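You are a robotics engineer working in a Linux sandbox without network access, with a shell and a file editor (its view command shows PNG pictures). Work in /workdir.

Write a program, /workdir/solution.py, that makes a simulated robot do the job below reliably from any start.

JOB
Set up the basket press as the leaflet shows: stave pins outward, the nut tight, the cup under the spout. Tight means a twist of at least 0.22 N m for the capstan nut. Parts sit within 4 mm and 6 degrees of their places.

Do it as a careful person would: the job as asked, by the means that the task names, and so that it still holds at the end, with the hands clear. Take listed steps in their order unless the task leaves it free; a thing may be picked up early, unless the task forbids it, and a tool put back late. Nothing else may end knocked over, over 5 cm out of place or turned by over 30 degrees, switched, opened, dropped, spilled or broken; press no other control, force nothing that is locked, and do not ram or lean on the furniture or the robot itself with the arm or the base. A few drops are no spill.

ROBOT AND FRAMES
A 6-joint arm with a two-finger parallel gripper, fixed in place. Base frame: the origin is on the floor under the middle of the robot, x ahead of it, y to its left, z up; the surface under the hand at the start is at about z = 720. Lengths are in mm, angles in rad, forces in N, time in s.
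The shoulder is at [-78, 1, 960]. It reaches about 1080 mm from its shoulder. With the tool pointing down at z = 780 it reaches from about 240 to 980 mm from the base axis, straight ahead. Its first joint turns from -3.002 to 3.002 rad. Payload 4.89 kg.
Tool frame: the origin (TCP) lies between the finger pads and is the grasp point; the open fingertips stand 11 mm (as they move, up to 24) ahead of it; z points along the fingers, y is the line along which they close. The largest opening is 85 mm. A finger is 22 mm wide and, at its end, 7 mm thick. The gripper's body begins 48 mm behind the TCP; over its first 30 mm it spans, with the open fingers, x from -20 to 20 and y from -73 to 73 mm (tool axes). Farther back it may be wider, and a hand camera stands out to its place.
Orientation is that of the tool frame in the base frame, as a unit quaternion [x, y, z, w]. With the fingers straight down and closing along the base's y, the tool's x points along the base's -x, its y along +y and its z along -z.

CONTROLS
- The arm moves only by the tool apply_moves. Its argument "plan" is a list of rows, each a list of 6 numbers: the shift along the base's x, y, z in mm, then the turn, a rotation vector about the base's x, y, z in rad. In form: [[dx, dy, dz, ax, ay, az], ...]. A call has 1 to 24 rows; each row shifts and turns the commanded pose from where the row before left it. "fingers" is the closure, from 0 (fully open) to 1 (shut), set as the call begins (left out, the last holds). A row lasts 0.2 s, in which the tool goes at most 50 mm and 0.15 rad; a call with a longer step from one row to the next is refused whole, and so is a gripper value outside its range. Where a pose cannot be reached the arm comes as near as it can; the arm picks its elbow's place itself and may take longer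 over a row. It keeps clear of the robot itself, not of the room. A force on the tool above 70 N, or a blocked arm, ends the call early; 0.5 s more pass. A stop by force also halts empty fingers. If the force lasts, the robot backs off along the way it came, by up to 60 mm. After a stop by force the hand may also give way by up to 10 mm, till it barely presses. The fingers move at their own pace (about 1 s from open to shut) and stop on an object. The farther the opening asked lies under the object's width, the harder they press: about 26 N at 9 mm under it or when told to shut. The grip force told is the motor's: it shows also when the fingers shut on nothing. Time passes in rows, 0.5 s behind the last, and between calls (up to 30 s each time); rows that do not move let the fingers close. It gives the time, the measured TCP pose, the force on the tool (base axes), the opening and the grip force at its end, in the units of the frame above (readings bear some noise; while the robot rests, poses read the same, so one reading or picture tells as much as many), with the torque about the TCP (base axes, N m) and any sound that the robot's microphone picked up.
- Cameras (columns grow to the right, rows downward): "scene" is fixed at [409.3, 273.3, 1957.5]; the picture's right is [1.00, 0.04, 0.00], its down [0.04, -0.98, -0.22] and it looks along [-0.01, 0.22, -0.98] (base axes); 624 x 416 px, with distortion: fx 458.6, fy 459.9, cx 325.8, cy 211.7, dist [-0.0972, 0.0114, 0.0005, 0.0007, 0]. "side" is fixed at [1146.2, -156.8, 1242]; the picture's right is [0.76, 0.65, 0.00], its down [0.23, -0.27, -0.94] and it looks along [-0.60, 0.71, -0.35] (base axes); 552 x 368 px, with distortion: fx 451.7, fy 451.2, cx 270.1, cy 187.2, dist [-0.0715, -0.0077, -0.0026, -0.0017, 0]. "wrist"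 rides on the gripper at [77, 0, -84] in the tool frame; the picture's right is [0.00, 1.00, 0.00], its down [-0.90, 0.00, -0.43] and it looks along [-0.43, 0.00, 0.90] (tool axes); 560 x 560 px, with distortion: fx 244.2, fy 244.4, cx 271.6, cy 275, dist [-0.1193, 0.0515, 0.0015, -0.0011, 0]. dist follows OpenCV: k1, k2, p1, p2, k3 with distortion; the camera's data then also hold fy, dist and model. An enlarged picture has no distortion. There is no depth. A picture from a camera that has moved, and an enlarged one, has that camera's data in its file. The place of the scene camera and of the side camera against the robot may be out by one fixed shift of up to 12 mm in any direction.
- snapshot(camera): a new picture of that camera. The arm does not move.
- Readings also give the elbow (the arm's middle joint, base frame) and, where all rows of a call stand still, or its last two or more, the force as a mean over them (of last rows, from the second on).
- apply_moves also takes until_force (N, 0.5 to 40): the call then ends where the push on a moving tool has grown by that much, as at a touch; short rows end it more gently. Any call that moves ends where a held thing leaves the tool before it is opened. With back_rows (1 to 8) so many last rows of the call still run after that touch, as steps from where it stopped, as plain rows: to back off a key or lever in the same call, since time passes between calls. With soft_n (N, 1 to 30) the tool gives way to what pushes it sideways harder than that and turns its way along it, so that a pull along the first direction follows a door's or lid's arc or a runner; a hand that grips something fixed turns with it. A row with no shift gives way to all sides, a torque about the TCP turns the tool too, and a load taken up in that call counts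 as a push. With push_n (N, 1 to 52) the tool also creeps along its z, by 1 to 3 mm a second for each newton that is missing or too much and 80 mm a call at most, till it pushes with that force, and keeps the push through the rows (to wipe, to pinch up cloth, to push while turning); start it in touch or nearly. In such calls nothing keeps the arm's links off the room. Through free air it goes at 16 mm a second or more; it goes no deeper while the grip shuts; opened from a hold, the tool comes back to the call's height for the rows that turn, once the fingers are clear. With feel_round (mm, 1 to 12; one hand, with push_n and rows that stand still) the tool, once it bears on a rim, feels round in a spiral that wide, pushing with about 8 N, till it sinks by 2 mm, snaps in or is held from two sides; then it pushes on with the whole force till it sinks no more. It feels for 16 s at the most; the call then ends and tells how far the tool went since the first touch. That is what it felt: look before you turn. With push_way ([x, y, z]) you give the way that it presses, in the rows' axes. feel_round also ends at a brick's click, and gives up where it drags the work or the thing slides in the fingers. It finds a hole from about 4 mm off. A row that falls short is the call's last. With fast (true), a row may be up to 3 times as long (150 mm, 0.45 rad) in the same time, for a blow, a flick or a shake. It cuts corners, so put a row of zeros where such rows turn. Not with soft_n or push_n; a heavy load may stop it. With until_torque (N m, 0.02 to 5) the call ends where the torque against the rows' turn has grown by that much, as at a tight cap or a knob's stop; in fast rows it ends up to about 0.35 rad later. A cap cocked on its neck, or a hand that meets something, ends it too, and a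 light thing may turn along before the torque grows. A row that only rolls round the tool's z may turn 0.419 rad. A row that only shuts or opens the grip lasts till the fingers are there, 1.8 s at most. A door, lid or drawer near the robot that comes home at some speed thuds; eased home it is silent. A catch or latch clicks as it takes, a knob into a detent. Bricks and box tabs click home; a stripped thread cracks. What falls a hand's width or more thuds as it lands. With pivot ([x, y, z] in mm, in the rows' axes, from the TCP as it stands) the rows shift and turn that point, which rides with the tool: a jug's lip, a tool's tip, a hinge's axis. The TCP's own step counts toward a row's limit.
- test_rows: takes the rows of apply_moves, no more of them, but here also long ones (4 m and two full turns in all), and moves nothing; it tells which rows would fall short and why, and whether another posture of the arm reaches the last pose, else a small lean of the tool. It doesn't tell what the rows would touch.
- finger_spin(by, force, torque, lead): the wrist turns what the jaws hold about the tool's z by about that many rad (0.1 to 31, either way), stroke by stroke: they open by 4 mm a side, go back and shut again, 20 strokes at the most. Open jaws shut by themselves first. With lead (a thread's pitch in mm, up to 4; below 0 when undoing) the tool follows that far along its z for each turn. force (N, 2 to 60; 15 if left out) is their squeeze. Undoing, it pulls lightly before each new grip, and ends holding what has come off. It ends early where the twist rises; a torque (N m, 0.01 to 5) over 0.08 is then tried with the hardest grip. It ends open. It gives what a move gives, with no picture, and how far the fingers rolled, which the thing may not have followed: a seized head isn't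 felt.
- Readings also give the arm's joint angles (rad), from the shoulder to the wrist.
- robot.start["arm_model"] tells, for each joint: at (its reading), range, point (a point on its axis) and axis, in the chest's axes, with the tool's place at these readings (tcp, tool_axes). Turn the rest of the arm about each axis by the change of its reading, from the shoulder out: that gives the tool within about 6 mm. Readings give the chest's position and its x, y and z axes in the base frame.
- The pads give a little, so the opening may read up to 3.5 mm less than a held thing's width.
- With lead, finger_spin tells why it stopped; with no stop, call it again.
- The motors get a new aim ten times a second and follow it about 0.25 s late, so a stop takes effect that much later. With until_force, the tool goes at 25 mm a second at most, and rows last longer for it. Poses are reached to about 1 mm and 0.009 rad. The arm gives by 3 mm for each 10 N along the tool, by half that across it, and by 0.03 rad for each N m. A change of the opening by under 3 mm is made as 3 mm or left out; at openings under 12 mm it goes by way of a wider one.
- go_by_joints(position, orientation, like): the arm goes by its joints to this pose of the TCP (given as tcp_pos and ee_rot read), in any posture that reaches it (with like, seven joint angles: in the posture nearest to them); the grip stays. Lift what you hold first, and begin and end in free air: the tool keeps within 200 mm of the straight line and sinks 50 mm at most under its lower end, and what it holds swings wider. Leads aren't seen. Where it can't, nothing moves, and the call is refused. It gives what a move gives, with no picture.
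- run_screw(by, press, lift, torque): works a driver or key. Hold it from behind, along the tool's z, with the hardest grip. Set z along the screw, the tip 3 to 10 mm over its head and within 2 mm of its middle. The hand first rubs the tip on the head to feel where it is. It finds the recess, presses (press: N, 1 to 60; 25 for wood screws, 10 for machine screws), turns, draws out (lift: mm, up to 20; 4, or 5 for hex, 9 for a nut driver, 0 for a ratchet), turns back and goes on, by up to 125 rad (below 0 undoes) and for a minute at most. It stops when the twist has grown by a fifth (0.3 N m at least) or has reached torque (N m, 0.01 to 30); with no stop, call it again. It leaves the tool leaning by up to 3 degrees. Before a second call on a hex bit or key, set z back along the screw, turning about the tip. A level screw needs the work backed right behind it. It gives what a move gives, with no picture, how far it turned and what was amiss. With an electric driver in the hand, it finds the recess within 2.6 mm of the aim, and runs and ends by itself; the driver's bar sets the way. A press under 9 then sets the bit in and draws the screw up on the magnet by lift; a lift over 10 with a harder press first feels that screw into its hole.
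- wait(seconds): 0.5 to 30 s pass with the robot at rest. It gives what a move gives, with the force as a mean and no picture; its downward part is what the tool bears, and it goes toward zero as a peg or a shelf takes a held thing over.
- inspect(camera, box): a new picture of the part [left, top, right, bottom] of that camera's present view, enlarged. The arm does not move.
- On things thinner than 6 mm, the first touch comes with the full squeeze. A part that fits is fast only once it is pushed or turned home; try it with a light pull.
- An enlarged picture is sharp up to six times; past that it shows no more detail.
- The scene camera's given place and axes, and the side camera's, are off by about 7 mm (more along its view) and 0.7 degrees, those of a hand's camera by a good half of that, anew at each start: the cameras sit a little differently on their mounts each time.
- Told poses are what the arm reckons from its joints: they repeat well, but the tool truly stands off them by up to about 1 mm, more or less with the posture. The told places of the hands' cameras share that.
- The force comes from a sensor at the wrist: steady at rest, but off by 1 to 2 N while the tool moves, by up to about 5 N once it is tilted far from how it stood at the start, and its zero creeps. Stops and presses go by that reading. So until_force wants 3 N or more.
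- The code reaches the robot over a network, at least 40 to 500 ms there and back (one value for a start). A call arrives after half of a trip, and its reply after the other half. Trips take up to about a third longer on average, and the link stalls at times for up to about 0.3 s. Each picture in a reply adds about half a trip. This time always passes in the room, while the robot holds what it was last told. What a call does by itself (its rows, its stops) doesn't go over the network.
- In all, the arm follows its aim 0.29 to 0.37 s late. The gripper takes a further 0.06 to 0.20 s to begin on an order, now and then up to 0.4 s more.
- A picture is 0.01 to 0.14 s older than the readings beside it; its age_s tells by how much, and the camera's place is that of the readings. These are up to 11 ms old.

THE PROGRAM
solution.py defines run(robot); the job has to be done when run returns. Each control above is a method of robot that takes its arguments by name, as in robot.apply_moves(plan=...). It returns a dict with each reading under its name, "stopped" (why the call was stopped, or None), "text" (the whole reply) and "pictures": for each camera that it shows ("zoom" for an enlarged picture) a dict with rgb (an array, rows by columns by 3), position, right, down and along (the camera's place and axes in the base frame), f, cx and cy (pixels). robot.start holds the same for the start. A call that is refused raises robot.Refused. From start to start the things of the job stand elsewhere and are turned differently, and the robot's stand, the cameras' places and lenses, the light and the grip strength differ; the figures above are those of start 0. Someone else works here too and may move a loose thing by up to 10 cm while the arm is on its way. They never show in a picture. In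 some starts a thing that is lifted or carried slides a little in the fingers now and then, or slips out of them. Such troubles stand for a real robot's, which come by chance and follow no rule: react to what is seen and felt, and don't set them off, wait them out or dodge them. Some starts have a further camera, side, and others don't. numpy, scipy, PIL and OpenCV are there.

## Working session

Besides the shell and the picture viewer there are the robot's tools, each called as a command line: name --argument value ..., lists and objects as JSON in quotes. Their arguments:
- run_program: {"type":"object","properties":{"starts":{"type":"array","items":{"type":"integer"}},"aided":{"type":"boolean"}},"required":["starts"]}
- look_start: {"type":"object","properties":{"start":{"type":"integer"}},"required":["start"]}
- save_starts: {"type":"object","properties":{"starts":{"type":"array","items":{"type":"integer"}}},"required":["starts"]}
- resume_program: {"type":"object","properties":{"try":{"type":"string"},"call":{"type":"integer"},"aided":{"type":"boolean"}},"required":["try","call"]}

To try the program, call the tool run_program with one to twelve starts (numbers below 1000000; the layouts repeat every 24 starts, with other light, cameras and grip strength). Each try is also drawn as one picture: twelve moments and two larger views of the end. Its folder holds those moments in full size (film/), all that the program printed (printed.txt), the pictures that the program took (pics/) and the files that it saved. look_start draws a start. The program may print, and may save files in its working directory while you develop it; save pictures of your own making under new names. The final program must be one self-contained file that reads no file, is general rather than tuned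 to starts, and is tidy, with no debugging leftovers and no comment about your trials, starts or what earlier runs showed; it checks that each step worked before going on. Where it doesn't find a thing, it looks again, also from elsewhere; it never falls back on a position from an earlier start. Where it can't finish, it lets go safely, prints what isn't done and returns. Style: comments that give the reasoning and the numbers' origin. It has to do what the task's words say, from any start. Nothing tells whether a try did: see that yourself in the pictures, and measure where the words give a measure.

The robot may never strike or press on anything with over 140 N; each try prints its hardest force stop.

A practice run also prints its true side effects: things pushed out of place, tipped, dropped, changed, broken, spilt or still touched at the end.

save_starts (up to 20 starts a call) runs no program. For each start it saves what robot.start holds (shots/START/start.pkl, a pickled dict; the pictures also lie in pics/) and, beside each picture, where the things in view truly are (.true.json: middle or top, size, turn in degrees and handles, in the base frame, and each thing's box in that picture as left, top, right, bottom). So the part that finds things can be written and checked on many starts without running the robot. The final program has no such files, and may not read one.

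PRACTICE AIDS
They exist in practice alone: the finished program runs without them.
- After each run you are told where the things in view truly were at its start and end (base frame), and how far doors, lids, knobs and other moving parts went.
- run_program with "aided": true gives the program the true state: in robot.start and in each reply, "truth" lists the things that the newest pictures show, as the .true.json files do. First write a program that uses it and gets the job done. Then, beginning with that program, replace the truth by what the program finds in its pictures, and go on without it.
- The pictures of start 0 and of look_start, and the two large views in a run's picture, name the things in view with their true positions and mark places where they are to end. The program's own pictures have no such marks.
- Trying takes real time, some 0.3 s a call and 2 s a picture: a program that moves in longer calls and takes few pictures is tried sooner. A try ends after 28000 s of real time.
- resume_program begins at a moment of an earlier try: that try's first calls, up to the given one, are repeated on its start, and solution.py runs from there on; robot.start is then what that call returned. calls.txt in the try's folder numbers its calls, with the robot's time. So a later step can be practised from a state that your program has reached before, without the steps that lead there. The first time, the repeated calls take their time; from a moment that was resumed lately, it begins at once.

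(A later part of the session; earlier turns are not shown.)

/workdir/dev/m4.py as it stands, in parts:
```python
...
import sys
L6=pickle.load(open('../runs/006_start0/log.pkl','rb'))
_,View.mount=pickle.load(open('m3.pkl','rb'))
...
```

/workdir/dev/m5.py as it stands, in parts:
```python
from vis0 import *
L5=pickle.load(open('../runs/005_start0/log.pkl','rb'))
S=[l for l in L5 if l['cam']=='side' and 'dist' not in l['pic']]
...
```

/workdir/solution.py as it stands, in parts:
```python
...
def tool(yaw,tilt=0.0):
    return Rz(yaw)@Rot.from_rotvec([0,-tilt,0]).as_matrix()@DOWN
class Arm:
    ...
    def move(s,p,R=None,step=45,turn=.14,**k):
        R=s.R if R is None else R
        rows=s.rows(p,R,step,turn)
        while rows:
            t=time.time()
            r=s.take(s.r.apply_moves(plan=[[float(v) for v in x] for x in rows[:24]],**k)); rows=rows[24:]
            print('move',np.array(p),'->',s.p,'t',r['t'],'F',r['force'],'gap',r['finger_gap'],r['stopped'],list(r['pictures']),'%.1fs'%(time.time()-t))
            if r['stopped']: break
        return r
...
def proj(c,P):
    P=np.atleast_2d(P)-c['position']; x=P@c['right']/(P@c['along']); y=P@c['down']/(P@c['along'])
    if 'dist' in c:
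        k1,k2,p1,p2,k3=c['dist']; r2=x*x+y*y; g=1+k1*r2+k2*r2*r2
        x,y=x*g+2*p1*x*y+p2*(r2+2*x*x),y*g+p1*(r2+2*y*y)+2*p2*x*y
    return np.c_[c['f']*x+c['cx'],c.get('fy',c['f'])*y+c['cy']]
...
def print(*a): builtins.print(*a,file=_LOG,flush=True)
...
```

View /workdir/pics/a.png

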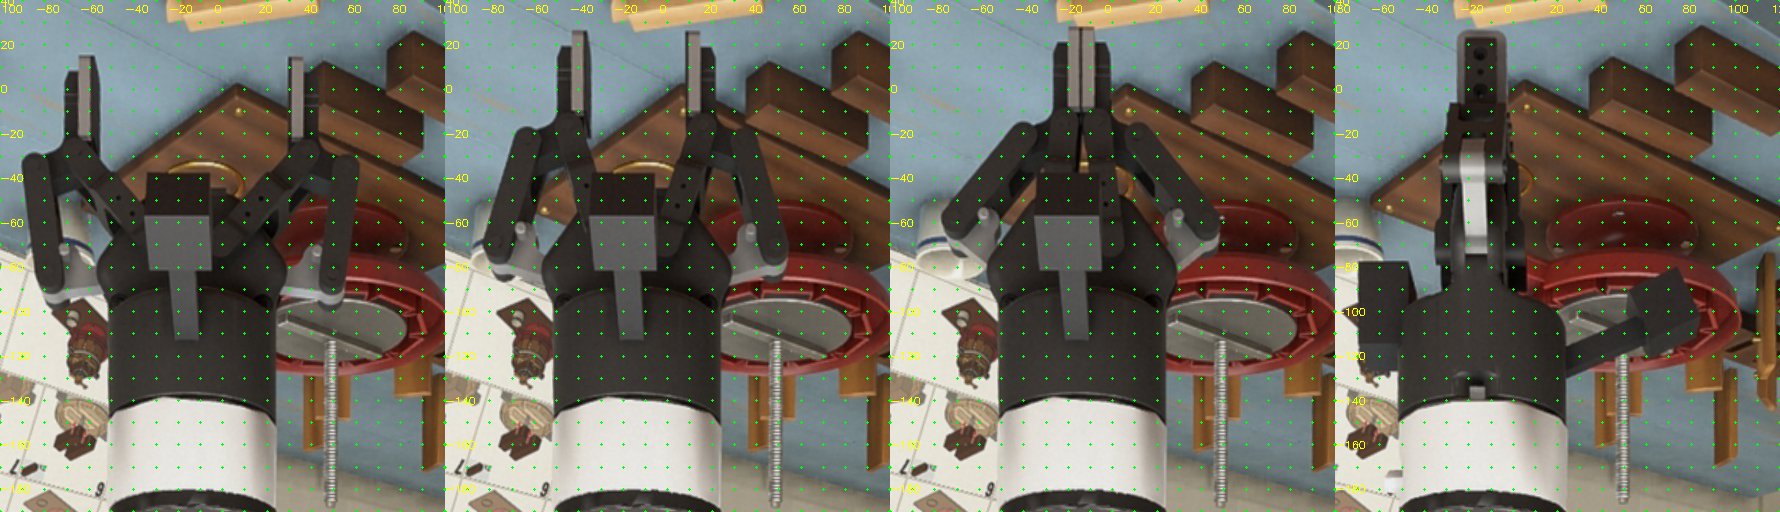

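```bash
mkdir -p /workdir/dev/src; cd /workdir/dev/src; cat > 00_head.py <<'EOF'
"""Set up the basket press as the leaflet shows.

Order of work: pulp bags, staves, hoop, half plates, blocks, pressure disc, capstan nut, cup.

Every part is a known rigid shape, so it is found by laying the edges of its model on the wrist
camera's pictures. The press doubles as the target that calibrates that camera. Each part is
looked at before it is taken, in the hand, and once it is in place; a step that failed is redone.

Lengths are in mm, angles in rad, forces in N. A pose is a 4 x 4 matrix. The press frame has its
origin on the table under the spindle, x towards the spout and z up.
"""
import functools
import itertools

import cv2
import numpy as np
from scipy.spatial import ConvexHull
from scipy.spatial.transform import Rotation

TABLE = 720.0  # height of the table top, from the task
UP = np.array([0.0, 0.0, 1.0])
DEG = np.pi / 180


class Trouble(Exception):
    """A step went wrong; the caller may look again and redo it."""


EOF
cat > 10_geom.py <<'EOF'
# ---------------------------------------------------------------------------------- geometry

def turn(vector):
    return Rotation.from_rotvec(vector).as_matrix()


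def turn_between(start, end):
    """Rotation vector, in the outer frame, that takes one pose's axes to another's."""
    return Rotation.from_matrix(end[:3, :3] @ start[:3, :3].T).as_rotvec()


def pose(place=(0, 0, 0), axes=None):
    result = np.eye(4)
    result[:3, 3] = place
    if axes is not None:
        result[:3, :3] = axes
    return result


def level(x=0.0, y=0.0, z=0.0, yaw=0.0):
    return pose((x, y, z), turn(UP * yaw))


def shifted(frame, by):
    return pose(frame[:3, 3] + by, frame[:3, :3])


def inverse(frame):
    return pose(-frame[:3, :3].T @ frame[:3, 3], frame[:3, :3].T)


def carry(frame, points):
    """Points given in a frame, expressed outside it."""
    return np.asarray(points, float) @ frame[:3, :3].T + frame[:3, 3]


def yaw_of(frame):
    return np.arctan2(frame[1, 0], frame[0, 0])


def lean_of(frame):
    """Angle between a frame's z and the vertical, whichever way up."""
    return np.arccos(min(1.0, abs(frame[2, 2])))


def wrap(angle, period=2 * np.pi):
    return (angle + period / 2) % period - period / 2


def length(vectors):
    return np.linalg.norm(vectors, axis=-1)


def unit(vectors):
    return vectors / (length(vectors)[..., None] + 1e-12)


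def lathe(profile, sides=32, frame=None, tube=False):
    """A solid turned about z from (radius, z) pairs; a tube's profile closes on itself."""
    angles = np.arange(sides) * 2 * np.pi / sides
    rings = np.array([np.c_[r * np.cos(angles), r * np.sin(angles), np.full(sides, z)] for r, z in profile])
    return (rings if frame is None else carry(frame, rings)), tube


def box(x0, x1, y0, y1, z0, z1, frame=None):
    rings = np.array([[(x0, y0, z), (x1, y0, z), (x1, y1, z), (x0, y1, z)] for z in (z0, z1)], float)
    return (rings if frame is None else carry(frame, rings)), False


def half_round(profile, chord):
    """A turned solid, cut off flat at y = chord."""
    rings = []
    for r, z in profile:
        angles = np.linspace(np.arcsin(chord / r), np.pi - np.arcsin(chord / r), 13)
        rings.append(np.c_[r * np.cos(angles), r * np.sin(angles), np.full(13, z)])
    return np.array(rings), False


class Shape:
    """Surface made of solids (stacks of rings): triangles, points on its edges and on its faces."""

    def __init__(self, solids, spacing=3.0):
        triangles, edges = [], []
        for rings, tube in solids:
            count, sides, _ = rings.shape
            corners = rings.reshape(-1, 3)
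            faces = [[k * sides + i, k * sides + (i + 1) % sides,
                      (k + 1) % count * sides + (i + 1) % sides, (k + 1) % count * sides + i]
                     for k in range(count if tube else count - 1) for i in range(sides)]
            if not tube:
                faces += [list(range(sides))[::-1], list(range((count - 1) * sides, count * sides))]
            normals = {}
            for face in faces:
                outline = corners[face]
                normal = unit(np.cross(outline, np.roll(outline, -1, 0)).sum(0))
                triangles += [outline[[0, i, i + 1]] for i in range(1, len(face) - 1)]
                for ends in zip(face, face[1:] + face[:1]):
                    normals.setdefault(tuple(sorted(ends)), []).append(normal)
            edges += [(corners[a], corners[b], *pair) for (a, b), pair in normals.items()]
        self.triangles = np.array(triangles)
        corners = self.triangles.reshape(-1, 3)
        self.middle = (corners.min(0) + corners.max(0)) / 2
        self.radius = length(corners - self.middle).max()
        self.hull = corners[ConvexHull(corners).vertices]
        self._sample_edges(np.array(edges), spacing)
        self._sample_faces()

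    def _sample_edges(self, edges, spacing):
        spans = edges[:, 1] - edges[:, 0]
        counts = np.maximum(1, np.round(length(spans) / spacing)).astype(int)
        which = np.repeat(np.arange(len(edges)), counts)
        along = np.concatenate([(np.arange(n) + 0.5) / n for n in counts])
        self.edge = edges[which, 0] + spans[which] * along[:, None]
        self.tangent = unit(spans[which])
        self.beside = edges[which, 2:]  # normals of the two faces that meet there
        self.crease = (self.beside[:, 0] * self.beside[:, 1]).sum(1) < 0.8  # bent by over 37 degrees

    def _sample_faces(self):
        a, b, c = self.triangles.transpose(1, 0, 2)
        normals = np.cross(b - a, c - a)
        area = np.cumsum(length(normals) / 2)
        which = np.searchsorted(area, np.arange(8.0, area[-1], 16.0))  # a point for each 4 x 4 mm
        # Steps by the plastic number's inverse powers spread points evenly over a square.
        mix = np.outer(np.arange(len(which)), [0.7549, 0.5698]) % 1
        mix = np.where(mix.sum(1, keepdims=True) > 1, 1 - mix, mix)
        self.face = a[which] + mix[:, :1] * (b - a)[which] + mix[:, 1:] * (c - a)[which]
        self.normal = unit(normals[which])
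        self.cloud = np.r_[self.face, self.edge[self.crease]]


def hidden(points, eye, triangles):
    """Which points a triangle hides from the eye (the Moeller-Trumbore test, all against all)."""
    if not len(triangles) or not len(points):
        return np.zeros(len(points), bool)
    rays = (points - eye).astype(np.float32)
    first, second = triangles[:, 1] - triangles[:, 0], triangles[:, 2] - triangles[:, 0]
    offset = eye - triangles[:, 0]
    facing = (np.cross(first, second) * offset).sum(1) > 0
    first, second, offset = (v[facing].astype(np.float32) for v in (first, second, offset))
    across = np.cross(offset, first)
    scale = rays @ np.cross(second, first).T
    u, v = rays @ np.cross(second, offset).T, rays @ across.T
    return ((u >= 0) & (v >= 0) & (u + v <= scale) & ((second * across).sum(1) < 0.999 * scale)).any(1)


EOF
cat > 20_models.py <<'EOF'
# ------------------------------------------------------------------------------------ shapes
# All sizes were measured by fitting these models to enlarged pictures of the real things.
# Heights count from the table, or from a part's underside.

BOARD_TOP = 12.0
TRAY_FLOOR = 72.0  # the staves stand on it
STEEL_FLOOR = 90.0  # the bags lie on it; the pockets' walls end at the same height
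SPINDLE_TOP = 235.0
RING_X = 133.0  # middle of the brass ring that marks the cup's place
POCKETS = (18 + 36 * np.arange(10)) * DEG
POCKET_RADIUS = 67.2  # midway between the steel floor's edge (61.6) and a pocket's back (72.8)

ALONG_X = pose(axes=turn([0, np.pi / 2, 0]))
ALONG_Y = pose(axes=turn([-np.pi / 2, 0, 0]))

PRESS = Shape([
    box(-105, 179.5, -99.7, 99.7, 0, BOARD_TOP),
    lathe([(27.6, BOARD_TOP), (30.5, BOARD_TOP), (30.5, 13.1), (27.6, 13.1)], 32, level(RING_X), tube=True),
    lathe([(30, 60), (92.5, 69), (97.2, 88.6), (96.2, 88.6), (91.2, 72.4), (30, 72.4)], 48, tube=True),
    lathe([(61.5, 73), (61.5, 89.6), (60.7, 90.4)], 48),
    box(-53, 53, -5.3, 5.3, 89, 98),
    lathe([(6, 98), (6, SPINDLE_TOP - 5.2), (4.1, SPINDLE_TOP)], 16),
    box(92, 120.2, -15.5, 15.5, 69, 73),
    box(94, 120.2, 13.5, 15.5, 73, 84.3),
    box(94, 120.2, -15.5, -13.5, 73, 84.3),
    *[box(72.8, 76.4, -19.3, 19.3, 72.4, 90.3, level(yaw=a)) for a in POCKETS]], spacing=5.0)

NUT_ARM = [(4.9, 16), (4.9, 42), (7.9, 45), (7.9, 53), (5.4, 56)]

SHAPES = {
    # Bag and half plate have their origin on the spindle's axis, as they lie in the press.
    "bag": Shape([half_round([(54, 0), (57.5, 7), (57.5, 39), (56.5, 46.8)], 9.3)]),
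    # The pin is on the stave's +y side.
    "stave": Shape([box(-17, 17, -4.65, 4.65, 0, 97.5),
                    lathe([(3.7, 4.65), (3.7, 11.5)], 10, level(z=60.4) @ ALONG_Y)]),
    "hoop": Shape([lathe([(78.3, 0), (78.3, 17.5), (75.8, 17.5), (75.8, 0)], 48, tube=True),
                   box(78.3, 101.5, -6.2, 6.2, 0, 18.2), box(-101.5, -78.3, -6.2, 6.2, 0, 18.2)], 4.0),
    "plate": Shape([half_round([(58.4, 0), (58.4, 12.1)], 8.3), box(-39.7, 39.7, 20.4, 35.9, 12.1, 28.1)]),
    "block": Shape([box(-44.9, 44.9, -12.9, 12.9, 0, 30.2)]),
    "disc": Shape([lathe([(30, 0), (30, 7), (15.5, 9), (15.5, 18.5), (14, 20), (6.9, 20), (6.9, 0)], tube=True)]),
    "nut": Shape([lathe([(16, 0), (16, 25), (14, 27), (6.3, 27), (6.3, 0)], tube=True),
                  *[lathe(NUT_ARM, 16, level(z=17, yaw=a) @ ALONG_X) for a in (0, np.pi)]], 2.5),
    "cup": Shape([lathe([(24, 0), (27.7, 41.8), (24.5, 41.8), (21, 4), (1, 4), (1, 0)], tube=True)]),
}


# -------------------------------------------------------------------------------------- hand

CAMERA = pose((77, 0, -84), np.array([[0, 1, 0], [-0.9028, 0, -0.4299], [-0.4299, 0, 0.9028]]).T)
FULL_GAP = 85.0


def tip_reach(gap):
    """How far the fingertips stand ahead of the TCP: they swing on links 57 mm long."""
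    return 10.5 + 57.15 * (np.sqrt(1 - (gap / 114.3 - 0.086) ** 2) - 0.752)


class Hand:
    """The gripper at one opening, as convex pieces in the tool frame (measured from side views)."""

    def __init__(self, gap):
        half, tip = gap / 2, tip_reach(gap)
        elbow = np.array([63.5 + 8 * gap / FULL_GAP, -62 - 32 * gap / FULL_GAP])
        outlines = [  # half width in x, and outline in (y, z), of one finger's pieces
            (11, [(half, tip), (half + 7, tip), (half + 7, tip - 38), (half, tip - 38)]),
            (8.5, [(half + 7, tip - 6), (half + 13.5, tip - 6), (half + 13.5, tip - 38), (half + 7, tip - 38)]),
            (14, [(half + 8, tip - 37), (half + 29, tip - 41), (half + 33, tip - 47), elbow, elbow - (4, 11), (30, -92)]),
            (19.5, [(half, tip - 39), (half + 14, tip - 39), (22, -85), (5, -80)])]
        pieces = [np.array([(x, side * y, z) for y, z in outline for x in (-width, width)])
                  for side in (-1, 1) for width, outline in outlines]
        pieces += [solid[0].reshape(-1, 3) for solid in (
            (np.array([[(x, s * y, z) for x in (-20, 20) for s in (-1, 1)] for y, z in ((22, -48), (42, -75), (42, -92))]),),
            lathe([(41, -92), (41, -180)], 8), lathe([(50, -180), (50, -290)], 8),
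            box(-55, -30, -18, 18, -119, -79),  # connector
            box(-15, 15, -15, 15, -29, -2, CAMERA), box(35, 72, -6, 6, -128, -103))]  # camera and its bracket
        self.corners = np.concatenate(pieces)
        self.planes, triangles = [], []
        for piece in pieces:
            hull = ConvexHull(piece)
            self.planes.append(np.unique(hull.equations.round(4), axis=0))
            for face, plane in zip(piece[hull.simplices], hull.equations):
                outward = np.cross(face[1] - face[0], face[2] - face[0]) @ plane[:3] > 0
                triangles.append(face if outward else face[::-1])
        self.triangles = np.array(triangles)

    def distance(self, points):
        """Least distance of points (tool frame) from the hand, never too great; below 0 inside it."""
        if not len(points):
            return np.inf
        return min((points @ planes[:, :3].T + planes[:, 3]).max(1).min() for planes in self.planes)


@functools.lru_cache(maxsize=None)
def hand_at(gap):
    return Hand(gap)


EOF
cat > 30_arm.py <<'EOF'
# --------------------------------------------------------------------------------------- arm
# Link lengths and joint ranges are those of robot.start["arm_model"], less a margin.

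SHOULDER = np.array([60.0, 0.0, 960.0])  # where the first axis meets the second
UPPER_ARM, FOREARM, SIDE_OFFSET, WRIST_LINK, TOOL_LENGTH = 425.0, 392.0, 134.0, 100.0, 242.0
ROLL_LIMIT = 2.97
DOWN = np.diag([-1.0, 1.0, -1.0])  # tool axes with the fingers straight down


def tool_axes(yaw, tilt=0.0):
    """Fingers down, the camera looking towards yaw; tilt swings the fingertips that way too."""
    return turn(UP * yaw) @ turn([0, -tilt, 0]) @ DOWN


def joints(tcp):
    """First joint, elbow bend and tool roll at a pose, or None beyond reach."""
    along = tcp[:3, 2]
    wrist = tcp[:3, 3] - TOOL_LENGTH * along - SHOULDER
    radius = np.hypot(*wrist[:2])
    if radius < SIDE_OFFSET + 90:
        return None
    base = np.arctan2(wrist[1], wrist[0]) - np.arcsin(SIDE_OFFSET / radius)
    side = np.array([-np.sin(base), np.cos(base), 0])
    link = unit(np.cross(along, side))
    span = length(wrist - SIDE_OFFSET * side - WRIST_LINK * link)
    cosine = (span ** 2 - UPPER_ARM ** 2 - FOREARM ** 2) / (2 * UPPER_ARM * FOREARM)
    if not np.cos(2.80) < cosine < np.cos(0.22):  # a nearly straight elbow moves badly
        return None
    roll = np.arctan2(np.cross(tcp[:3, 0], link) @ along, -link @ tcp[:3, 0])
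    return base, np.arccos(cosine), roll


def reachable(tcp):
    angles = joints(tcp)
    return angles is not None and abs(angles[2]) < ROLL_LIMIT and abs(angles[0]) < 2.8


def bearing(point):
    return np.arctan2(point[1] - SHOULDER[1], point[0] - SHOULDER[0])


def within_reach(tcp):
    """The pose itself, or the nearest one in or out along its bearing that the arm reaches."""
    outward = turn(UP * bearing(tcp[:3, 3]))[:, 0]
    sign = -1 if length(tcp[:2, 3] - SHOULDER[:2]) > 550 else 1
    for step in range(0, 500, 5):
        candidate = shifted(tcp, sign * step * outward)
        if joints(candidate) is not None:
            return candidate
    return tcp


def polar(tcp):
    """A pose as bearing, radius, height, lean (two numbers) and spin, the last three taken
    against the bearing. Blending these swings the arm round its base without winding the wrist."""
    heading = bearing(tcp[:3, 3])
    axes = turn(-UP * heading) @ tcp[:3, :3]
    lean = unit(np.cross(-UP, axes[:, 2])) * lean_of(tcp)
    spin = yaw_of(turn(-lean) @ axes @ DOWN)
    angles = joints(within_reach(tcp))
    near = 0.0 if angles is None else wrap(angles[0] - heading) - angles[2]
    return np.array([heading, length(tcp[:2, 3] - SHOULDER[:2]), tcp[2, 3], *lean[:2], near + wrap(spin - near)])


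def from_polar(values):
    heading, radius, z, lean_x, lean_y, spin = values
    swing = turn(UP * heading)
    return pose(swing[:, 0] * radius + (*SHOULDER[:2], z), swing @ turn([lean_x, lean_y, 0]) @ tool_axes(spin))


def line(start, end, step=45.0, swing=0.14):
    """Poses along the straight way, each within a row's limits (50 mm, 0.15 rad) of the last."""
    shift, rotation = end[:3, 3] - start[:3, 3], turn_between(start, end)
    count = max(1, int(np.ceil(max(length(shift) / step, length(rotation) / swing))))
    return [pose(start[:3, 3] + shift * t, turn(rotation * t) @ start[:3, :3]) for t in np.arange(1, count + 1) / count]


def arc(start, end, height):
    """Poses up to a height, round the base, and down to the end."""
    first, last = polar(start), polar(end)
    first[2], last[2] = max(first[2], height), max(last[2], height)
    change = last - first
    count = int(np.ceil(max(length([change[0] * max(first[1], last[1]), change[1], change[2]]) / 45,
                            length([change[3], change[4], change[0] + change[5]]) / 0.135, 1)))
    way = [within_reach(from_polar(first + change * t)) for t in np.linspace(0, 1, count + 1)] + [end]
    poses = [start]
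    for goal in way:
        if length(goal[:3, 3] - poses[-1][:3, 3]) > 1 or length(turn_between(poses[-1], goal)) > 0.005 or goal is end:
            poses += line(poses[-1], goal, 49.0, 0.148)
    return poses[1:]


class Arm:
    """Sends paths to the robot and keeps its latest readings."""

    def __init__(self, robot):
        self.robot = robot
        self.note(robot.start)

    def note(self, reply):
        self.reply = reply
        self.tcp = pose(reply["tcp_pos"], Rotation.from_quat(reply["ee_rot"]).as_matrix())
        self.gap = reply["finger_gap"]
        self.force = np.array(reply.get("mean force", reply["force"]), float)
        self.torque = np.array(reply["torque"], float)
        return reply

    def rows(self, plan, gap=None, **options):
        if gap is not None:
            options["fingers"] = float(np.clip(1 - gap / FULL_GAP, 0, 1))
        return self.note(self.robot.apply_moves(plan=np.asarray(plan, float).tolist(), **options))

    def follow(self, poses, gap=None, **options):
        """Go through the poses; returns why the arm stopped early, or None."""
        poses = list(poses)
        while poses:
            poses = line(self.tcp, poses[0], 49.5, 0.149) + poses[1:]
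            batch, poses = poses[:24], poses[24:]
            plan = [np.r_[b[:3, 3] - a[:3, 3], turn_between(a, b)] for a, b in zip([self.tcp] + batch, batch)]
            stopped = self.rows(plan, gap, **options)["stopped"]
            gap = None
            if stopped:
                return stopped
        return None

    def move(self, goal, step=45.0, gap=None, **options):
        return self.follow(line(self.tcp, goal, step), gap, **options)


EOF
cat > 40_vision.py <<'EOF'
# ------------------------------------------------------------------------------------ vision

class View:
    """One picture with its camera. mount corrects the camera's told pose, in its own axes."""

    def __init__(self, picture, mount=None, tcp=None, gap=FULL_GAP):
        left, _, right = np.linalg.svd(np.c_[picture["right"], picture["down"], picture["along"]])
        self.told = pose(picture["position"], left @ right)
        self.mount = np.eye(4) if mount is None else mount
        self.tcp, self.gap = tcp, gap
        self.focal = np.array([picture["f"], picture.get("fy", picture["f"])])
        self.centre = np.array([picture["cx"], picture["cy"]])
        self.distortion = np.array(picture.get("dist", np.zeros(5)), float)
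        self.rgb = cv2.GaussianBlur(np.asarray(picture["rgb"], np.float32), (0, 0), 0.8)
        self.size = np.array(self.rgb.shape[1::-1])

    @property
    def camera(self):
        return self.told @ self.mount

    @property
    def eye(self):
        return self.camera[:3, 3]

    def project(self, points):
        seen = carry(inverse(self.camera), points)
        flat = seen[..., :2] / np.maximum(seen[..., 2:], 1e-3)
        if self.distortion.any():
            k1, k2, p1, p2, _ = self.distortion
            x, y = np.clip(flat[..., 0], -1.6, 1.6), np.clip(flat[..., 1], -1.6, 1.6)
            r2 = x * x + y * y
            gain = 1 + k1 * r2 + k2 * r2 * r2
            flat = np.stack([x * gain + 2 * p1 * x * y + p2 * (r2 + 2 * x * x),
                             y * gain + p1 * (r2 + 2 * y * y) + 2 * p2 * x * y], -1)
        return flat * self.focal + self.centre

    def inside(self, pixels, margin=2):
        return ((pixels >= margin) & (pixels < self.size - 1 - margin)).all(-1)

    def scale(self, point):
        """Pixels for each mm at a point."""
        return self.focal[0] / max(carry(inverse(self.camera), point)[2], 30.0)

    @staticmethod
    def read(image, pixels):
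        """Values of an image between its pixels; 0 outside it."""
        grid = np.clip(pixels, -9, 9999).astype(np.float32)
        values = cv2.remap(image, np.atleast_2d(grid[..., 0]), np.atleast_2d(grid[..., 1]), cv2.INTER_LINEAR)
        return values.reshape(pixels.shape[:-1] + image.shape[2:])

    @functools.cached_property
    def grain(self):
        """Edges as a field of doubled angles, near length 1 on a clear edge whatever its contrast."""
        gx, gy = (cv2.Sobel(self.rgb, cv2.CV_32F, *order, scale=1 / 8) for order in ((1, 0), (0, 1)))
        xx, yy, xy = (gx * gx).sum(2), (gy * gy).sum(2), (gx * gy).sum(2)
        floor = max(16.0, 9 * float(np.median(xx + yy)))  # three times the picture's noise, 4 levels at least
        return np.dstack([xx - yy, 2 * xy]) / (xx + yy + floor)[..., None]

    @functools.cached_property
    def hand_triangles(self):
        if self.tcp is None:
            return np.zeros((0, 3, 3))
        return carry(self.tcp, hand_at(round(self.gap)).triangles)


def occluders(view, middle, radius, others):
    """Triangles of the hand, and of those other things that may stand before a ball."""
    sight = middle - view.eye
    found = [view.hand_triangles]
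    for shape, frame in others:
        to_other = carry(frame, shape.middle) - view.eye
        share = np.clip(to_other @ sight / (sight @ sight), 0, 1)
        if length(to_other - share * sight) < shape.radius + radius * share:
            found.append(carry(frame, shape.triangles))
    return np.concatenate(found)


class Outline:
    """The edge points of a shape that a view shows: its contour, and its creases."""

    def __init__(self, view, shape, frame, others=()):
        eye = carry(inverse(frame), view.eye)
        facing = (shape.beside * (eye - shape.edge)[:, None]).sum(2) > 0
        contour = facing[:, 0] != facing[:, 1]
        keep = np.flatnonzero(contour | (facing.all(1) & shape.crease))
        keep = keep[view.inside(view.project(carry(frame, shape.edge[keep])))]
        lifted = shape.edge[keep] + 0.15 * shape.beside[keep].sum(1)  # off the surface, which would hide itself
        clear = ~hidden(lifted, eye, shape.triangles)
        keep, lifted = keep[clear], lifted[clear]
        screen = occluders(view, carry(frame, shape.middle), shape.radius, others)
        keep = keep[~hidden(carry(frame, lifted), view.eye, screen)]
        self.view, self.points, self.tangents, self.contour = view, shape.edge[keep], shape.tangent[keep], contour[keep]
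        self.found = self.normals = self.weights = None

    def pixels(self, frame):
        """The points in the picture, and the unit normals of their edges there."""
        pixels = self.view.project(carry(frame, self.points))
        along = unit(self.view.project(carry(frame, self.points + 0.5 * self.tangents)) - pixels)
        return pixels, np.c_[-along[:, 1], along[:, 0]]

    def match(self, frame, window):
        """Seek each point's edge within a window (pixels) along its normal."""
        pixels, normals = self.pixels(frame)
        steps = np.arange(-window - 1, window + 1.01, 0.5)
        ladder = pixels[:, None] + normals[:, None] * steps[:, None]
        sideways = normals[:, None, ::-1] * (1.5, -1.5)
        profile = sum(View.read(self.view.rgb, ladder + k * sideways) for k in (-1, 0, 1)) / 3
        slope, steps = length(profile[:, 2:] - profile[:, :-2]), steps[2:-2]
        before, here, after = slope[:, :-2], slope[:, 1:-1], slope[:, 2:]
        peaks = np.where((here >= before) & (here >= after), here, 0)
        best = np.arange(len(pixels)), np.argmax(np.sqrt(peaks) * np.exp(-0.5 * (steps / (0.8 * window)) ** 2), 1)
        between = (before[best] - after[best]) / np.minimum(before[best] - 2 * here[best] + after[best], -1e-6)
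        self.found = pixels + normals * (steps[best[1]] + 0.25 * np.clip(between, -1, 1))[:, None]
        self.normals = normals
        # A step of 20 levels a pixel is a sure edge. Creases are rounded, so they count for less.
        self.weights = (np.minimum(peaks[best], 20) / 20 * (peaks[best] > 3) * np.where(self.contour, 1.0, 0.6)
                        * self.view.inside(pixels, window + 2))

    def misfit(self, frame):
        return ((self.view.project(carry(frame, self.points)) - self.found) * self.normals).sum(1)

    def support(self, frame):
        """For each point, about 1 where the picture has an edge of its direction, else about 0."""
        pixels, normals = self.pixels(frame)
        doubled = np.c_[normals[:, 0] ** 2 - normals[:, 1] ** 2, 2 * normals[:, 0] * normals[:, 1]]
        return (View.read(self.view.grain, pixels) * doubled).sum(1)


def solve(misfit, weights, spread, tolerance, start=None):
    """Robust Gauss-Newton. spread is how far each unknown is likely to lie from 0; a misfit
    well over the tolerance (pixels) is taken for a wrong edge."""
    values = np.zeros(len(spread)) if start is None else start
    base = misfit(values)
    slopes = np.array([(misfit(values + 1e-4 * e) - base) / 1e-4 for e in np.eye(len(values))]).T
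    prior, change = 1 / np.asarray(spread) ** 2, np.zeros(len(values))
    for _ in range(8):
        trust = weights ** 2 / (1 + ((base + slopes @ change) / tolerance) ** 2)
        change = -np.linalg.solve(slopes.T @ (slopes * trust[:, None]) + np.diag(prior),
                                  slopes.T @ (trust * base) + prior * values)
    return values + change


def nudged(frame, values, about=(0, 0, 0)):
    """A pose shifted by values[:3] and turned by values[3:], in its own axes, about a point."""
    return frame @ pose(about) @ pose(values[:3], turn(values[3:])) @ pose(-np.asarray(about, float))


STANDING = (20, 20, 1e-4, 1e-6, 1e-6, 0.3)  # a level thing at a known height: x, y and yaw are free


def refine(shape, frame, views, others=(), spread=STANDING, reach=2.5):
    """Pull a pose, good to about reach (mm), onto the pictures' edges."""
    values, now = np.zeros(6), frame
    for share in (1.0, 0.7, 0.45, 0.3, 0.0):
        if share in (1.0, 0.45):
            outlines = [o for o in (Outline(view, shape, now, others) for view in views) if len(o.points) > 5]
        if not outlines:
            break
        windows = [max(2.0, round(share * reach * o.view.scale(carry(now, shape.middle)))) for o in outlines]
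        for outline, window in zip(outlines, windows):
            outline.match(now, window)
        values = solve(lambda v: np.concatenate([o.misfit(nudged(frame, v, shape.middle)) for o in outlines]),
                       np.concatenate([o.weights for o in outlines]), spread, max(windows) / 4, values)
        now = nudged(frame, values, shape.middle)
    return now


def sweep(shape, frame, views, span, step, turns=(0.0,), others=()):
    """Try level shifts within +-span and the given turns; returns the pose whose edges fit best."""
    steps = np.arange(-span, span + 1e-6, step)
    shifts = np.array([(x, y, 0) for x in steps for y in steps])
    fields = [cv2.GaussianBlur(v.grain, (0, 0), max(0.6, 0.45 * step * v.scale(carry(frame, shape.middle)))) for v in views]
    best, best_score = frame, -np.inf
    for angle in turns:
        middle = carry(frame, shape.middle)
        turned = pose(middle) @ level(yaw=angle) @ pose(-middle) @ frame
        scores, count = np.zeros(len(shifts)), 1
        for view, field in zip(views, fields):
            outline = Outline(view, shape, turned, others)
            if len(outline.points) > 5:
                thin = slice(None, None, len(outline.points) // 250 + 1)
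                normals = outline.pixels(turned)[1][thin]
                doubled = np.c_[normals[:, 0] ** 2 - normals[:, 1] ** 2, 2 * normals[:, 0] * normals[:, 1]]
                pixels = view.project(carry(turned, outline.points[thin]) + shifts[:, None])
                scores += (View.read(field, pixels) * doubled).sum((1, 2))
                count += len(normals)
        if scores.max() / count > best_score:
            best, best_score = shifted(turned, shifts[scores.argmax()]), scores.max() / count
    return best


def edge_support(shape, frame, views, others=()):
    """Mean support of a shape's contour in the views, and the number of points it rests on."""
    values = [np.zeros(0)]
    for view in views:
        outline = Outline(view, shape, frame, others)
        if len(outline.points):
            values.append(outline.support(frame)[outline.contour])
    values = np.concatenate(values)
    return (values.mean() if len(values) else 0.0), len(values)


def spot_tray(view):
    """The red tray round its grey floor: returns the middle and how red the ring is."""
    logs = np.log(view.rgb + 8)
    redness = logs[..., 0] - logs[..., 1]
    # In the tray red is about three times green (log 1.1); in the floor tiles and woods under two (0.6).
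    red = np.clip((redness - 0.55) / 0.25, 0, 1).astype(np.float32)
    step = 3.0
    grid = np.stack(np.meshgrid(np.arange(-600, 1200, step), np.arange(-1100, 1100, step), [TABLE + 85.0]), -1)[:, :, 0]
    flat = View.read(red, view.project(grid))
    radius = step * length(np.stack(np.meshgrid(np.arange(-42, 43), np.arange(-42, 43)), -1))
    ring, rest = (radius > 64) & (radius < 95), (radius < 58) | ((radius > 105) & (radius < 125))
    score = cv2.filter2D(flat, -1, (ring / ring.sum() - rest / rest.sum()).astype(np.float32))
    best = np.unravel_index(score.argmax(), score.shape)
    return grid[best] * (1, 1, 0) + TABLE * UP, float(score[best])


def calibrate(views, frames):
    """Solve for the camera's mount and the press's pose together. frames holds the press as each
    view alone shows it; they disagree by the mount's error, which turns with the tool."""
    press = level(*np.mean([f[:2, 3] for f in frames], 0), TABLE, yaw_of(frames[0]))
    outlines = [Outline(view, PRESS, frame) for view, frame in zip(views, frames)]
    spread = (20, 20, 0.05, 1e-6, 1e-6, 0.1) + (6,) * 3 + (0.01,) * 3

    def misfit(values):
        for view in views:
            view.mount = nudged(np.eye(4), values[6:])
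        return np.concatenate([o.misfit(nudged(press, values[:6])) for o in outlines])

    values = np.zeros(12)
    for tolerance in (20.0, 3.0, 1.0, 0.6, 0.5):
        if tolerance != 3.0:
            for outline, frame in zip(outlines, frames):
                outline.match(frame, 3.0)
        values = solve(misfit, np.concatenate([o.weights for o in outlines]), spread, tolerance, values)
        error = np.abs(misfit(values))[np.concatenate([o.weights for o in outlines]) > 0.3]
        frames = [nudged(press, values[:6])] * len(views)
    return frames[0], views[0].mount, float(np.median(error))


EOF
cd ..; cat > build.py <<'EOF'
import sys,glob
src=''.join(open(f).read() for f in sorted(glob.glob('/workdir/dev/src/*.py')))
open('/workdir/dev/core.py','w').write(src)
for f in sys.argv[1:]: src+='\n\n'+open('/workdir/dev/'+f).read()
open('/workdir/solution.py','w').write(src.rstrip('\n')+'\n')
EOF
python3 build.py; cat > t1.py <<'EOF'
from core import *
import pickle,time,json
np.set_printoptions(suppress=True,precision=3,linewidth=200)
for s in range(24):
    d=pickle.load(open(f'../shots/{s}/start.pkl','rb'))
    t=time.time();p,sc=spot_tray(View(d['pictures']['scene']))
    print(s,p,round(sc,2),round(length(p[:2]-SHOULDER[:2])),end=' | ' if s%2==0 else '\n')
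L=pickle.load(open('../runs/006_start0/log.pkl','rb'))
print(max(np.abs(np.array(joints(pose(l['p'],l['R'])))-l['q'][[0,3,6]]).max() for l in L))
for l in L[::9]: T=pose(l['p'],l['R']);print(np.abs(from_polar(polar(T))-T).max().round(6),end=' ')
L5=pickle.load(open('../runs/005_start0/log.pkl','rb'))
V=[View(l['pic']) for l in L5 if l['cam']=='wrist' and 'dist' not in l['pic'] and l['pic']['f']<900]
t=time.time()
p,sc=spot_tray(V[0]);print(p,sc)
T=sweep(PRESS,level(*p),V[:1],4,2,np.arange(0,360,3)*DEG);print(T[:3,3],yaw_of(T),time.time()-t)
Fs=[refine(PRESS,sweep(PRESS,level(*spot_tray(v)[0],yaw_of(T)),[v],6,1.5,(-.03,0,.03)),[v],spread=(20,20,8,1e-6,1e-6,.1)) for v in V]
for F in Fs: print(F[:3,3],yaw_of(F))
P,M,e=calibrate(V,Fs);print(P[:3,3],yaw_of(P),M[:3,3],turn_between(np.eye(4),M)/DEG,e,time.time()-t,edge_support(PRESS,P,V))
EOF
python3 t1.py
```

```text
0 [426. 622. 720.] 0.86 722 | 1 [327. 712. 720.] 0.88 760
2 [696. -23. 720.] 0.62 636 | 3 [756.  94. 720.] 0.45 702
4 [300. 658. 720.] 0.8 700 | 5 [630. 229. 720.] 0.14 614
6 [657.  -2. 720.] 0.87 597 | 7 [ 648. -302.  720.] 0.77 661
8 [ 567. -329.  720.] 0.69 604 | 9 [594. 193. 720.] 0.22 568
10 [774. 163. 720.] 0.89 732 | 11 [684. 193. 720.] 0.9 653
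12 [690. 187. 720.] 0.47 657 | 13 [ 609. -305.  720.] 0.54 628
14 [627. 217. 720.] 0.89 607 | 15 [ 483. -365.  720.] 0.84 559
16 [765. 310. 720.] 0.88 770 | 17 [699. 181. 720.] 0.59 664
18 [663. 244. 720.] 0.85 650 | 19 [429. 562. 720.] 0.77 672
20 [792. 214. 720.] 0.34 763 | 21 [348. 616. 720.] 0.57 680
22 [642. -86. 720.] 0.85 588 | 23 [630. 244. 720.] 0.73 620Traceback (most recent call last):
  File "/workdir/dev/t1.py", line 9, in <module>
    print(max(np.abs(np.array(joints(pose(l['p'],l['R'])))-l['q'][[0,3,6]]).max() for l in L))
          ~~~^^^^^^^^^^^^^^^^^^^^^^^^^^^^^^^^^^^^^^^^^^^^^^^^^^^^^^^^^^^^^^^^^^^^^^^^^^^^^^^^
  File "/workdir/dev/t1.py", line 9, in <genexpr>
    print(max(np.abs(np.array(joints(pose(l['p'],l['R'])))-l['q'][[0,3,6]]).max() for l in L))
                     ~~~~~~~~~~~~~~~~~~~~~~~~~~~~~~~~~~~~~^~~~~~~~~~~~~~~~
TypeError: unsupported operand type(s) for -: 'NoneType' and 'float'
```

```bash
cd /workdir/dev; cat > t2.py <<'EOF'
from core import *
import pickle,time,json
np.set_printoptions(suppress=True,precision=2,linewidth=200)
for s in range(24):
    d=pickle.load(open(f'../shots/{s}/start.pkl','rb'))
    v=View(d['pictures']['scene']);p,sc=spot_tray(v)
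    a=np.linspace(0,6.28,60);ring=View.read(v.rgb,v.project(p+np.c_[82*np.cos(a),82*np.sin(a),np.full(60,85)]))
    L=np.log(v.rgb+3).reshape(-1,3);blue=L[:,2]-L[:,0]
    T=json.load(open(f'../shots/{s}/pics/000_scene.true.json'))['things']
    P=np.array([t['centre'] for t in T]);P[:,2]=720
    tb=np.median(View.read(v.rgb,v.project(np.concatenate([P+[dx,dy,0] for dx in(-60,60) for dy in(-60,60)]))),0)
    print(s,round(sc,2),'tray',np.median(ring,0).round(),'table',tb.round(),'logs rg,bg tray',(np.log(np.median(ring,0)+3)@np.array([[1,-1,0],[0,-1,1]]).T),'table',np.log(tb+3)@np.array([[1,-1,0],[0,-1,1]]).T)
EOF
python3 t2.py; sed -i "s/for l in L))/for l in L if joints(pose(l['p'],l['R']))))/" t1.py; python3 t1.py | tail -9
```

```text
0 0.86 tray [91. 33. 27.] table [102. 106.  99.] logs rg,bg tray [ 0.97 -0.16] table [-0.03 -0.06]
1 0.88 tray [89. 30. 25.] table [112. 114. 117.] logs rg,bg tray [ 1.01 -0.19] table [-0.02  0.03]
2 0.62 tray [68. 21. 16.] table [ 98. 107. 106.] logs rg,bg tray [ 1.07 -0.22] table [-0.08 -0.01]
3 0.45 tray [74. 37. 32.] table [ 89. 100. 101.] logs rg,bg tray [ 0.65 -0.14] table [-0.12  0.01]
4 0.8 tray [95. 32. 26.] table [106. 116. 120.] logs rg,bg tray [ 1.02 -0.2 ] table [-0.09  0.03]
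5 0.14 tray [91. 58. 58.] table [103. 115. 120.] logs rg,bg tray [ 0.43 -0.  ] table [-0.11  0.04]
6 0.87 tray [69. 24. 20.] table [95. 99. 98.] logs rg,bg tray [ 0.97 -0.19] table [-0.03 -0.  ]
7 0.77 tray [64. 23. 20.] table [ 93. 102. 111.] logs rg,bg tray [ 0.95 -0.13] table [-0.09  0.08]
8 0.69 tray [76. 34. 27.] table [ 95. 101. 101.] logs rg,bg tray [ 0.76 -0.19] table [-0.06 -0.  ]
9 0.22 tray [76. 44. 41.] table [ 90. 103. 111.] logs rg,bg tray [ 0.51 -0.06] table [-0.13  0.07]
10 0.89 tray [100.  35.  28.] table [122. 129. 124.] logs rg,bg tray [ 0.99 -0.23] table [-0.06 -0.04]
11 0.9 tray [65. 19. 16.] table [75. 76. 80.] logs rg,bg tray [ 1.12 -0.17] table [-0.01  0.05]
12 0.47 tray [67. 26. 24.] table [ 89. 100. 107.] logs rg,bg tray [ 0.88 -0.06] table [-0.12  0.06]
13 0.54 tray [83. 24. 16.] table [112.  94.  82.] logs rg,bg tray [ 1.16 -0.37] table [ 0.16 -0.14]
14 0.89 tray [95. 32. 28.] table [112. 120. 128.] logs rg,bg tray [ 1.03 -0.12] table [-0.07  0.06]
15 0.84 tray [71. 26. 21.] table [101. 105. 109.] logs rg,bg tray [ 0.95 -0.16] table [-0.04  0.04]
16 0.88 tray [76. 26. 22.] table [ 94. 102. 105.] logs rg,bg tray [ 1.   -0.16] table [-0.08  0.03]
17 0.59 tray [89. 37. 34.] table [ 98. 120. 133.] logs rg,bg tray [ 0.84 -0.07] table [-0.2  0.1]
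18 0.85 tray [98. 36. 31.] table [120. 131. 136.] logs rg,bg tray [ 0.95 -0.15] table [-0.09  0.03]
19 0.77 tray [78. 28. 25.] table [ 99. 108. 111.] logs rg,bg tray [ 0.94 -0.12] table [-0.08  0.03]
20 0.34 tray [79. 40. 37.] table [ 91.  98. 102.] logs rg,bg tray [ 0.65 -0.07] table [-0.07  0.04]
21 0.57 tray [78. 36. 30.] table [92. 98. 98.] logs rg,bg tray [ 0.74 -0.15] table [-0.06  0.  ]
22 0.85 tray [60. 21. 17.] table [ 87.  97. 103.] logs rg,bg tray [ 0.98 -0.18] table [-0.1   0.07]
23 0.73 tray [98. 38. 36.] table [120. 129. 134.] logs rg,bg tray [ 0.89 -0.07] table [-0.07  0.04]
0.0024859971166860118
0.0 0.0 0.0 0.0 0.0 [426. 613. 720.] 0.6745837926864624
[426. 615. 720.] 0.0 0.815704345703125
[426.148 613.902 724.253] -0.006857496513108829
[427.052 606.601 724.15 ] -0.006319262792524169
[426.213 614.116 724.018] -0.006357038344559005
[433.734 614.929 723.502] -0.003849085797957251
[434.965 608.713 723.626] -0.005357443280598014
[430.32  610.737 720.001] -0.0047206410350057095 [-4.981 -3.827  3.085] [-0.379 -0.043 -0.068] 0.49644786372596283 1.4929935932159424 (np.float64(0.7179647438872175), 3700)
```

```bash
cd /workdir/dev; python3 - <<'EOF'
s=open('src/40_vision.py').read()
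s=s.replace('''    redness = logs[..., 0] - logs[..., 1]
    # In the tray red is about three times green (log 1.1); in the floor tiles and woods under two (0.6).
    red = np.clip((redness - 0.55) / 0.25, 0, 1).astype(np.float32)
''','''    # This measure ignores a warm or cool light. The tray has 0.4 to 0.8; tiles and woods have under 0.2.
    red = np.clip((logs @ (1, -2, 1) - 0.2) / 0.2, 0, 1).astype(np.float32)
''').replace('np.log(view.rgb + 8)','np.log(view.rgb + 3)')
open('src/40_vision.py','w').write(s)
EOF
cat > hooks.py <<'EOF'
import pickle as _pk, time as _time, builtins as _bi
np.set_printoptions(suppress=True,precision=2,linewidth=220)
_LOG=open('log.txt','a');_T0=_time.time()
def log(*a): _bi.print('[%4d]'%(_time.time()-_T0),*a,file=_LOG,flush=True)
EOF
cat > e3.py <<'EOF'
def run(robot):
    arm=Arm(robot);lens=robot.start['pictures']['wrist'];saved=[]
    def shot(box_,tag):
        z=robot.inspect(camera='wrist',box=[int(b) for b in box_])['pictures']['zoom'];saved.append(dict(pic=z,tcp=arm.tcp,gap=arm.gap,tag=tag));return View(z,None,arm.tcp,arm.gap)
    def look(P,mm,tag):
        c=arm.tcp@CAMERA;v=View(dict(lens,position=c[:3,3],right=c[:3,0],down=c[:3,1],along=c[:3,2]))
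        uv=v.project(P);h=np.clip(mm*v.scale(P)/2,47,279);uv=np.clip(uv,h,559-h);return shot([*(uv-h),*(uv+h)],tag)
    def stand(eye,R):
        T=within_reach(pose(eye-R@CAMERA[:3,3],R));r=arm.follow(arc(arm.tcp,T,1040));log(T[:3,3],arm.tcp[:3,3],r,arm.reply['t'])
    p,sc=spot_tray(View(robot.start['pictures']['scene']));b=bearing(p);log('tray',p,sc)
    V=[];F=[];yaw=None
    for spin,ahead,side,h in [(2.3,70,-60,410),(.8,130,60,390),(-.8,0,-60,420),(-2.3,70,60,400)]:
        stand(p+turn(UP*(b+spin))@[-ahead,side,h],tool_axes(b+spin))
        v=look(p+70*UP,330,'cal');q,sc=spot_tray(v)
        T=sweep(PRESS,level(*q),[v],4,2,np.arange(0,360,3)*DEG) if yaw is None else level(*q,yaw)
        T=refine(PRESS,sweep(PRESS,T,[v],6,1.5,(-.03,0,.03)),[v],spread=(20,20,8,1e-6,1e-6,.1));yaw=yaw_of(T);p=q
        V.append(v);F.append(T);log(sc,T[:3,3],yaw)
    P,M,e=calibrate(V,F);log('CAL',P[:3,3],round(yaw_of(P),4),M[:3,3],turn_between(np.eye(4),M)/DEG,round(e,2),edge_support(PRESS,P,V)[0])
    xs=[430,200,-10,-180,-350,-520]
    for x,y in [(x,-200) for x in xs]+[(x,30) for x in xs[::-1]]:
        stand(carry(P,[x,y,460]),tool_axes(yaw_of(P)+np.pi/2));shot([111,0,431,320],'survey')
    stand(carry(P,[0,-100,520]),tool_axes(yaw_of(P)+np.pi/2,.2))
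    z=robot.snapshot(camera='wrist')['pictures']['wrist'];saved.append(dict(pic=z,tcp=arm.tcp,gap=arm.gap,tag='wide'))
    saved.append(dict(pic=robot.snapshot(camera='scene')['pictures']['scene'],tcp=arm.tcp,gap=arm.gap,tag='scene'))
    _pk.dump(dict(views=saved,press=P,mount=M),open('survey.pkl','wb'));log('end')
EOF
python3 build.py hooks.py e3.py; python3 t1.py | head -12
```

```text
0 [426. 622. 720.] 0.95 722 | 1 [330. 712. 720.] 0.95 761
2 [696. -20. 720.] 0.73 636 | 3 [756.  91. 720.] 0.94 702
4 [300. 661. 720.] 0.9 703 | 5 [633. 229. 720.] 0.88 617
6 [657.  -2. 720.] 0.97 597 | 7 [ 648. -305.  720.] 0.96 662
8 [ 567. -329.  720.] 0.95 604 | 9 [594. 193. 720.] 0.78 568
10 [774. 163. 720.] 0.95 732 | 11 [684. 193. 720.] 0.96 653
12 [690. 187. 720.] 0.63 657 | 13 [ 609. -305.  720.] 0.56 628
14 [627. 217. 720.] 0.97 607 | 15 [ 483. -365.  720.] 0.97 559
16 [765. 310. 720.] 0.96 770 | 17 [696. 184. 720.] 0.93 662
18 [663. 244. 720.] 0.95 650 | 19 [426. 562. 720.] 0.95 671
20 [792. 214. 720.] 0.92 763 | 21 [348. 616. 720.] 0.95 680
22 [642. -86. 720.] 0.97 588 | 23 [627. 244. 720.] 0.95 617
```

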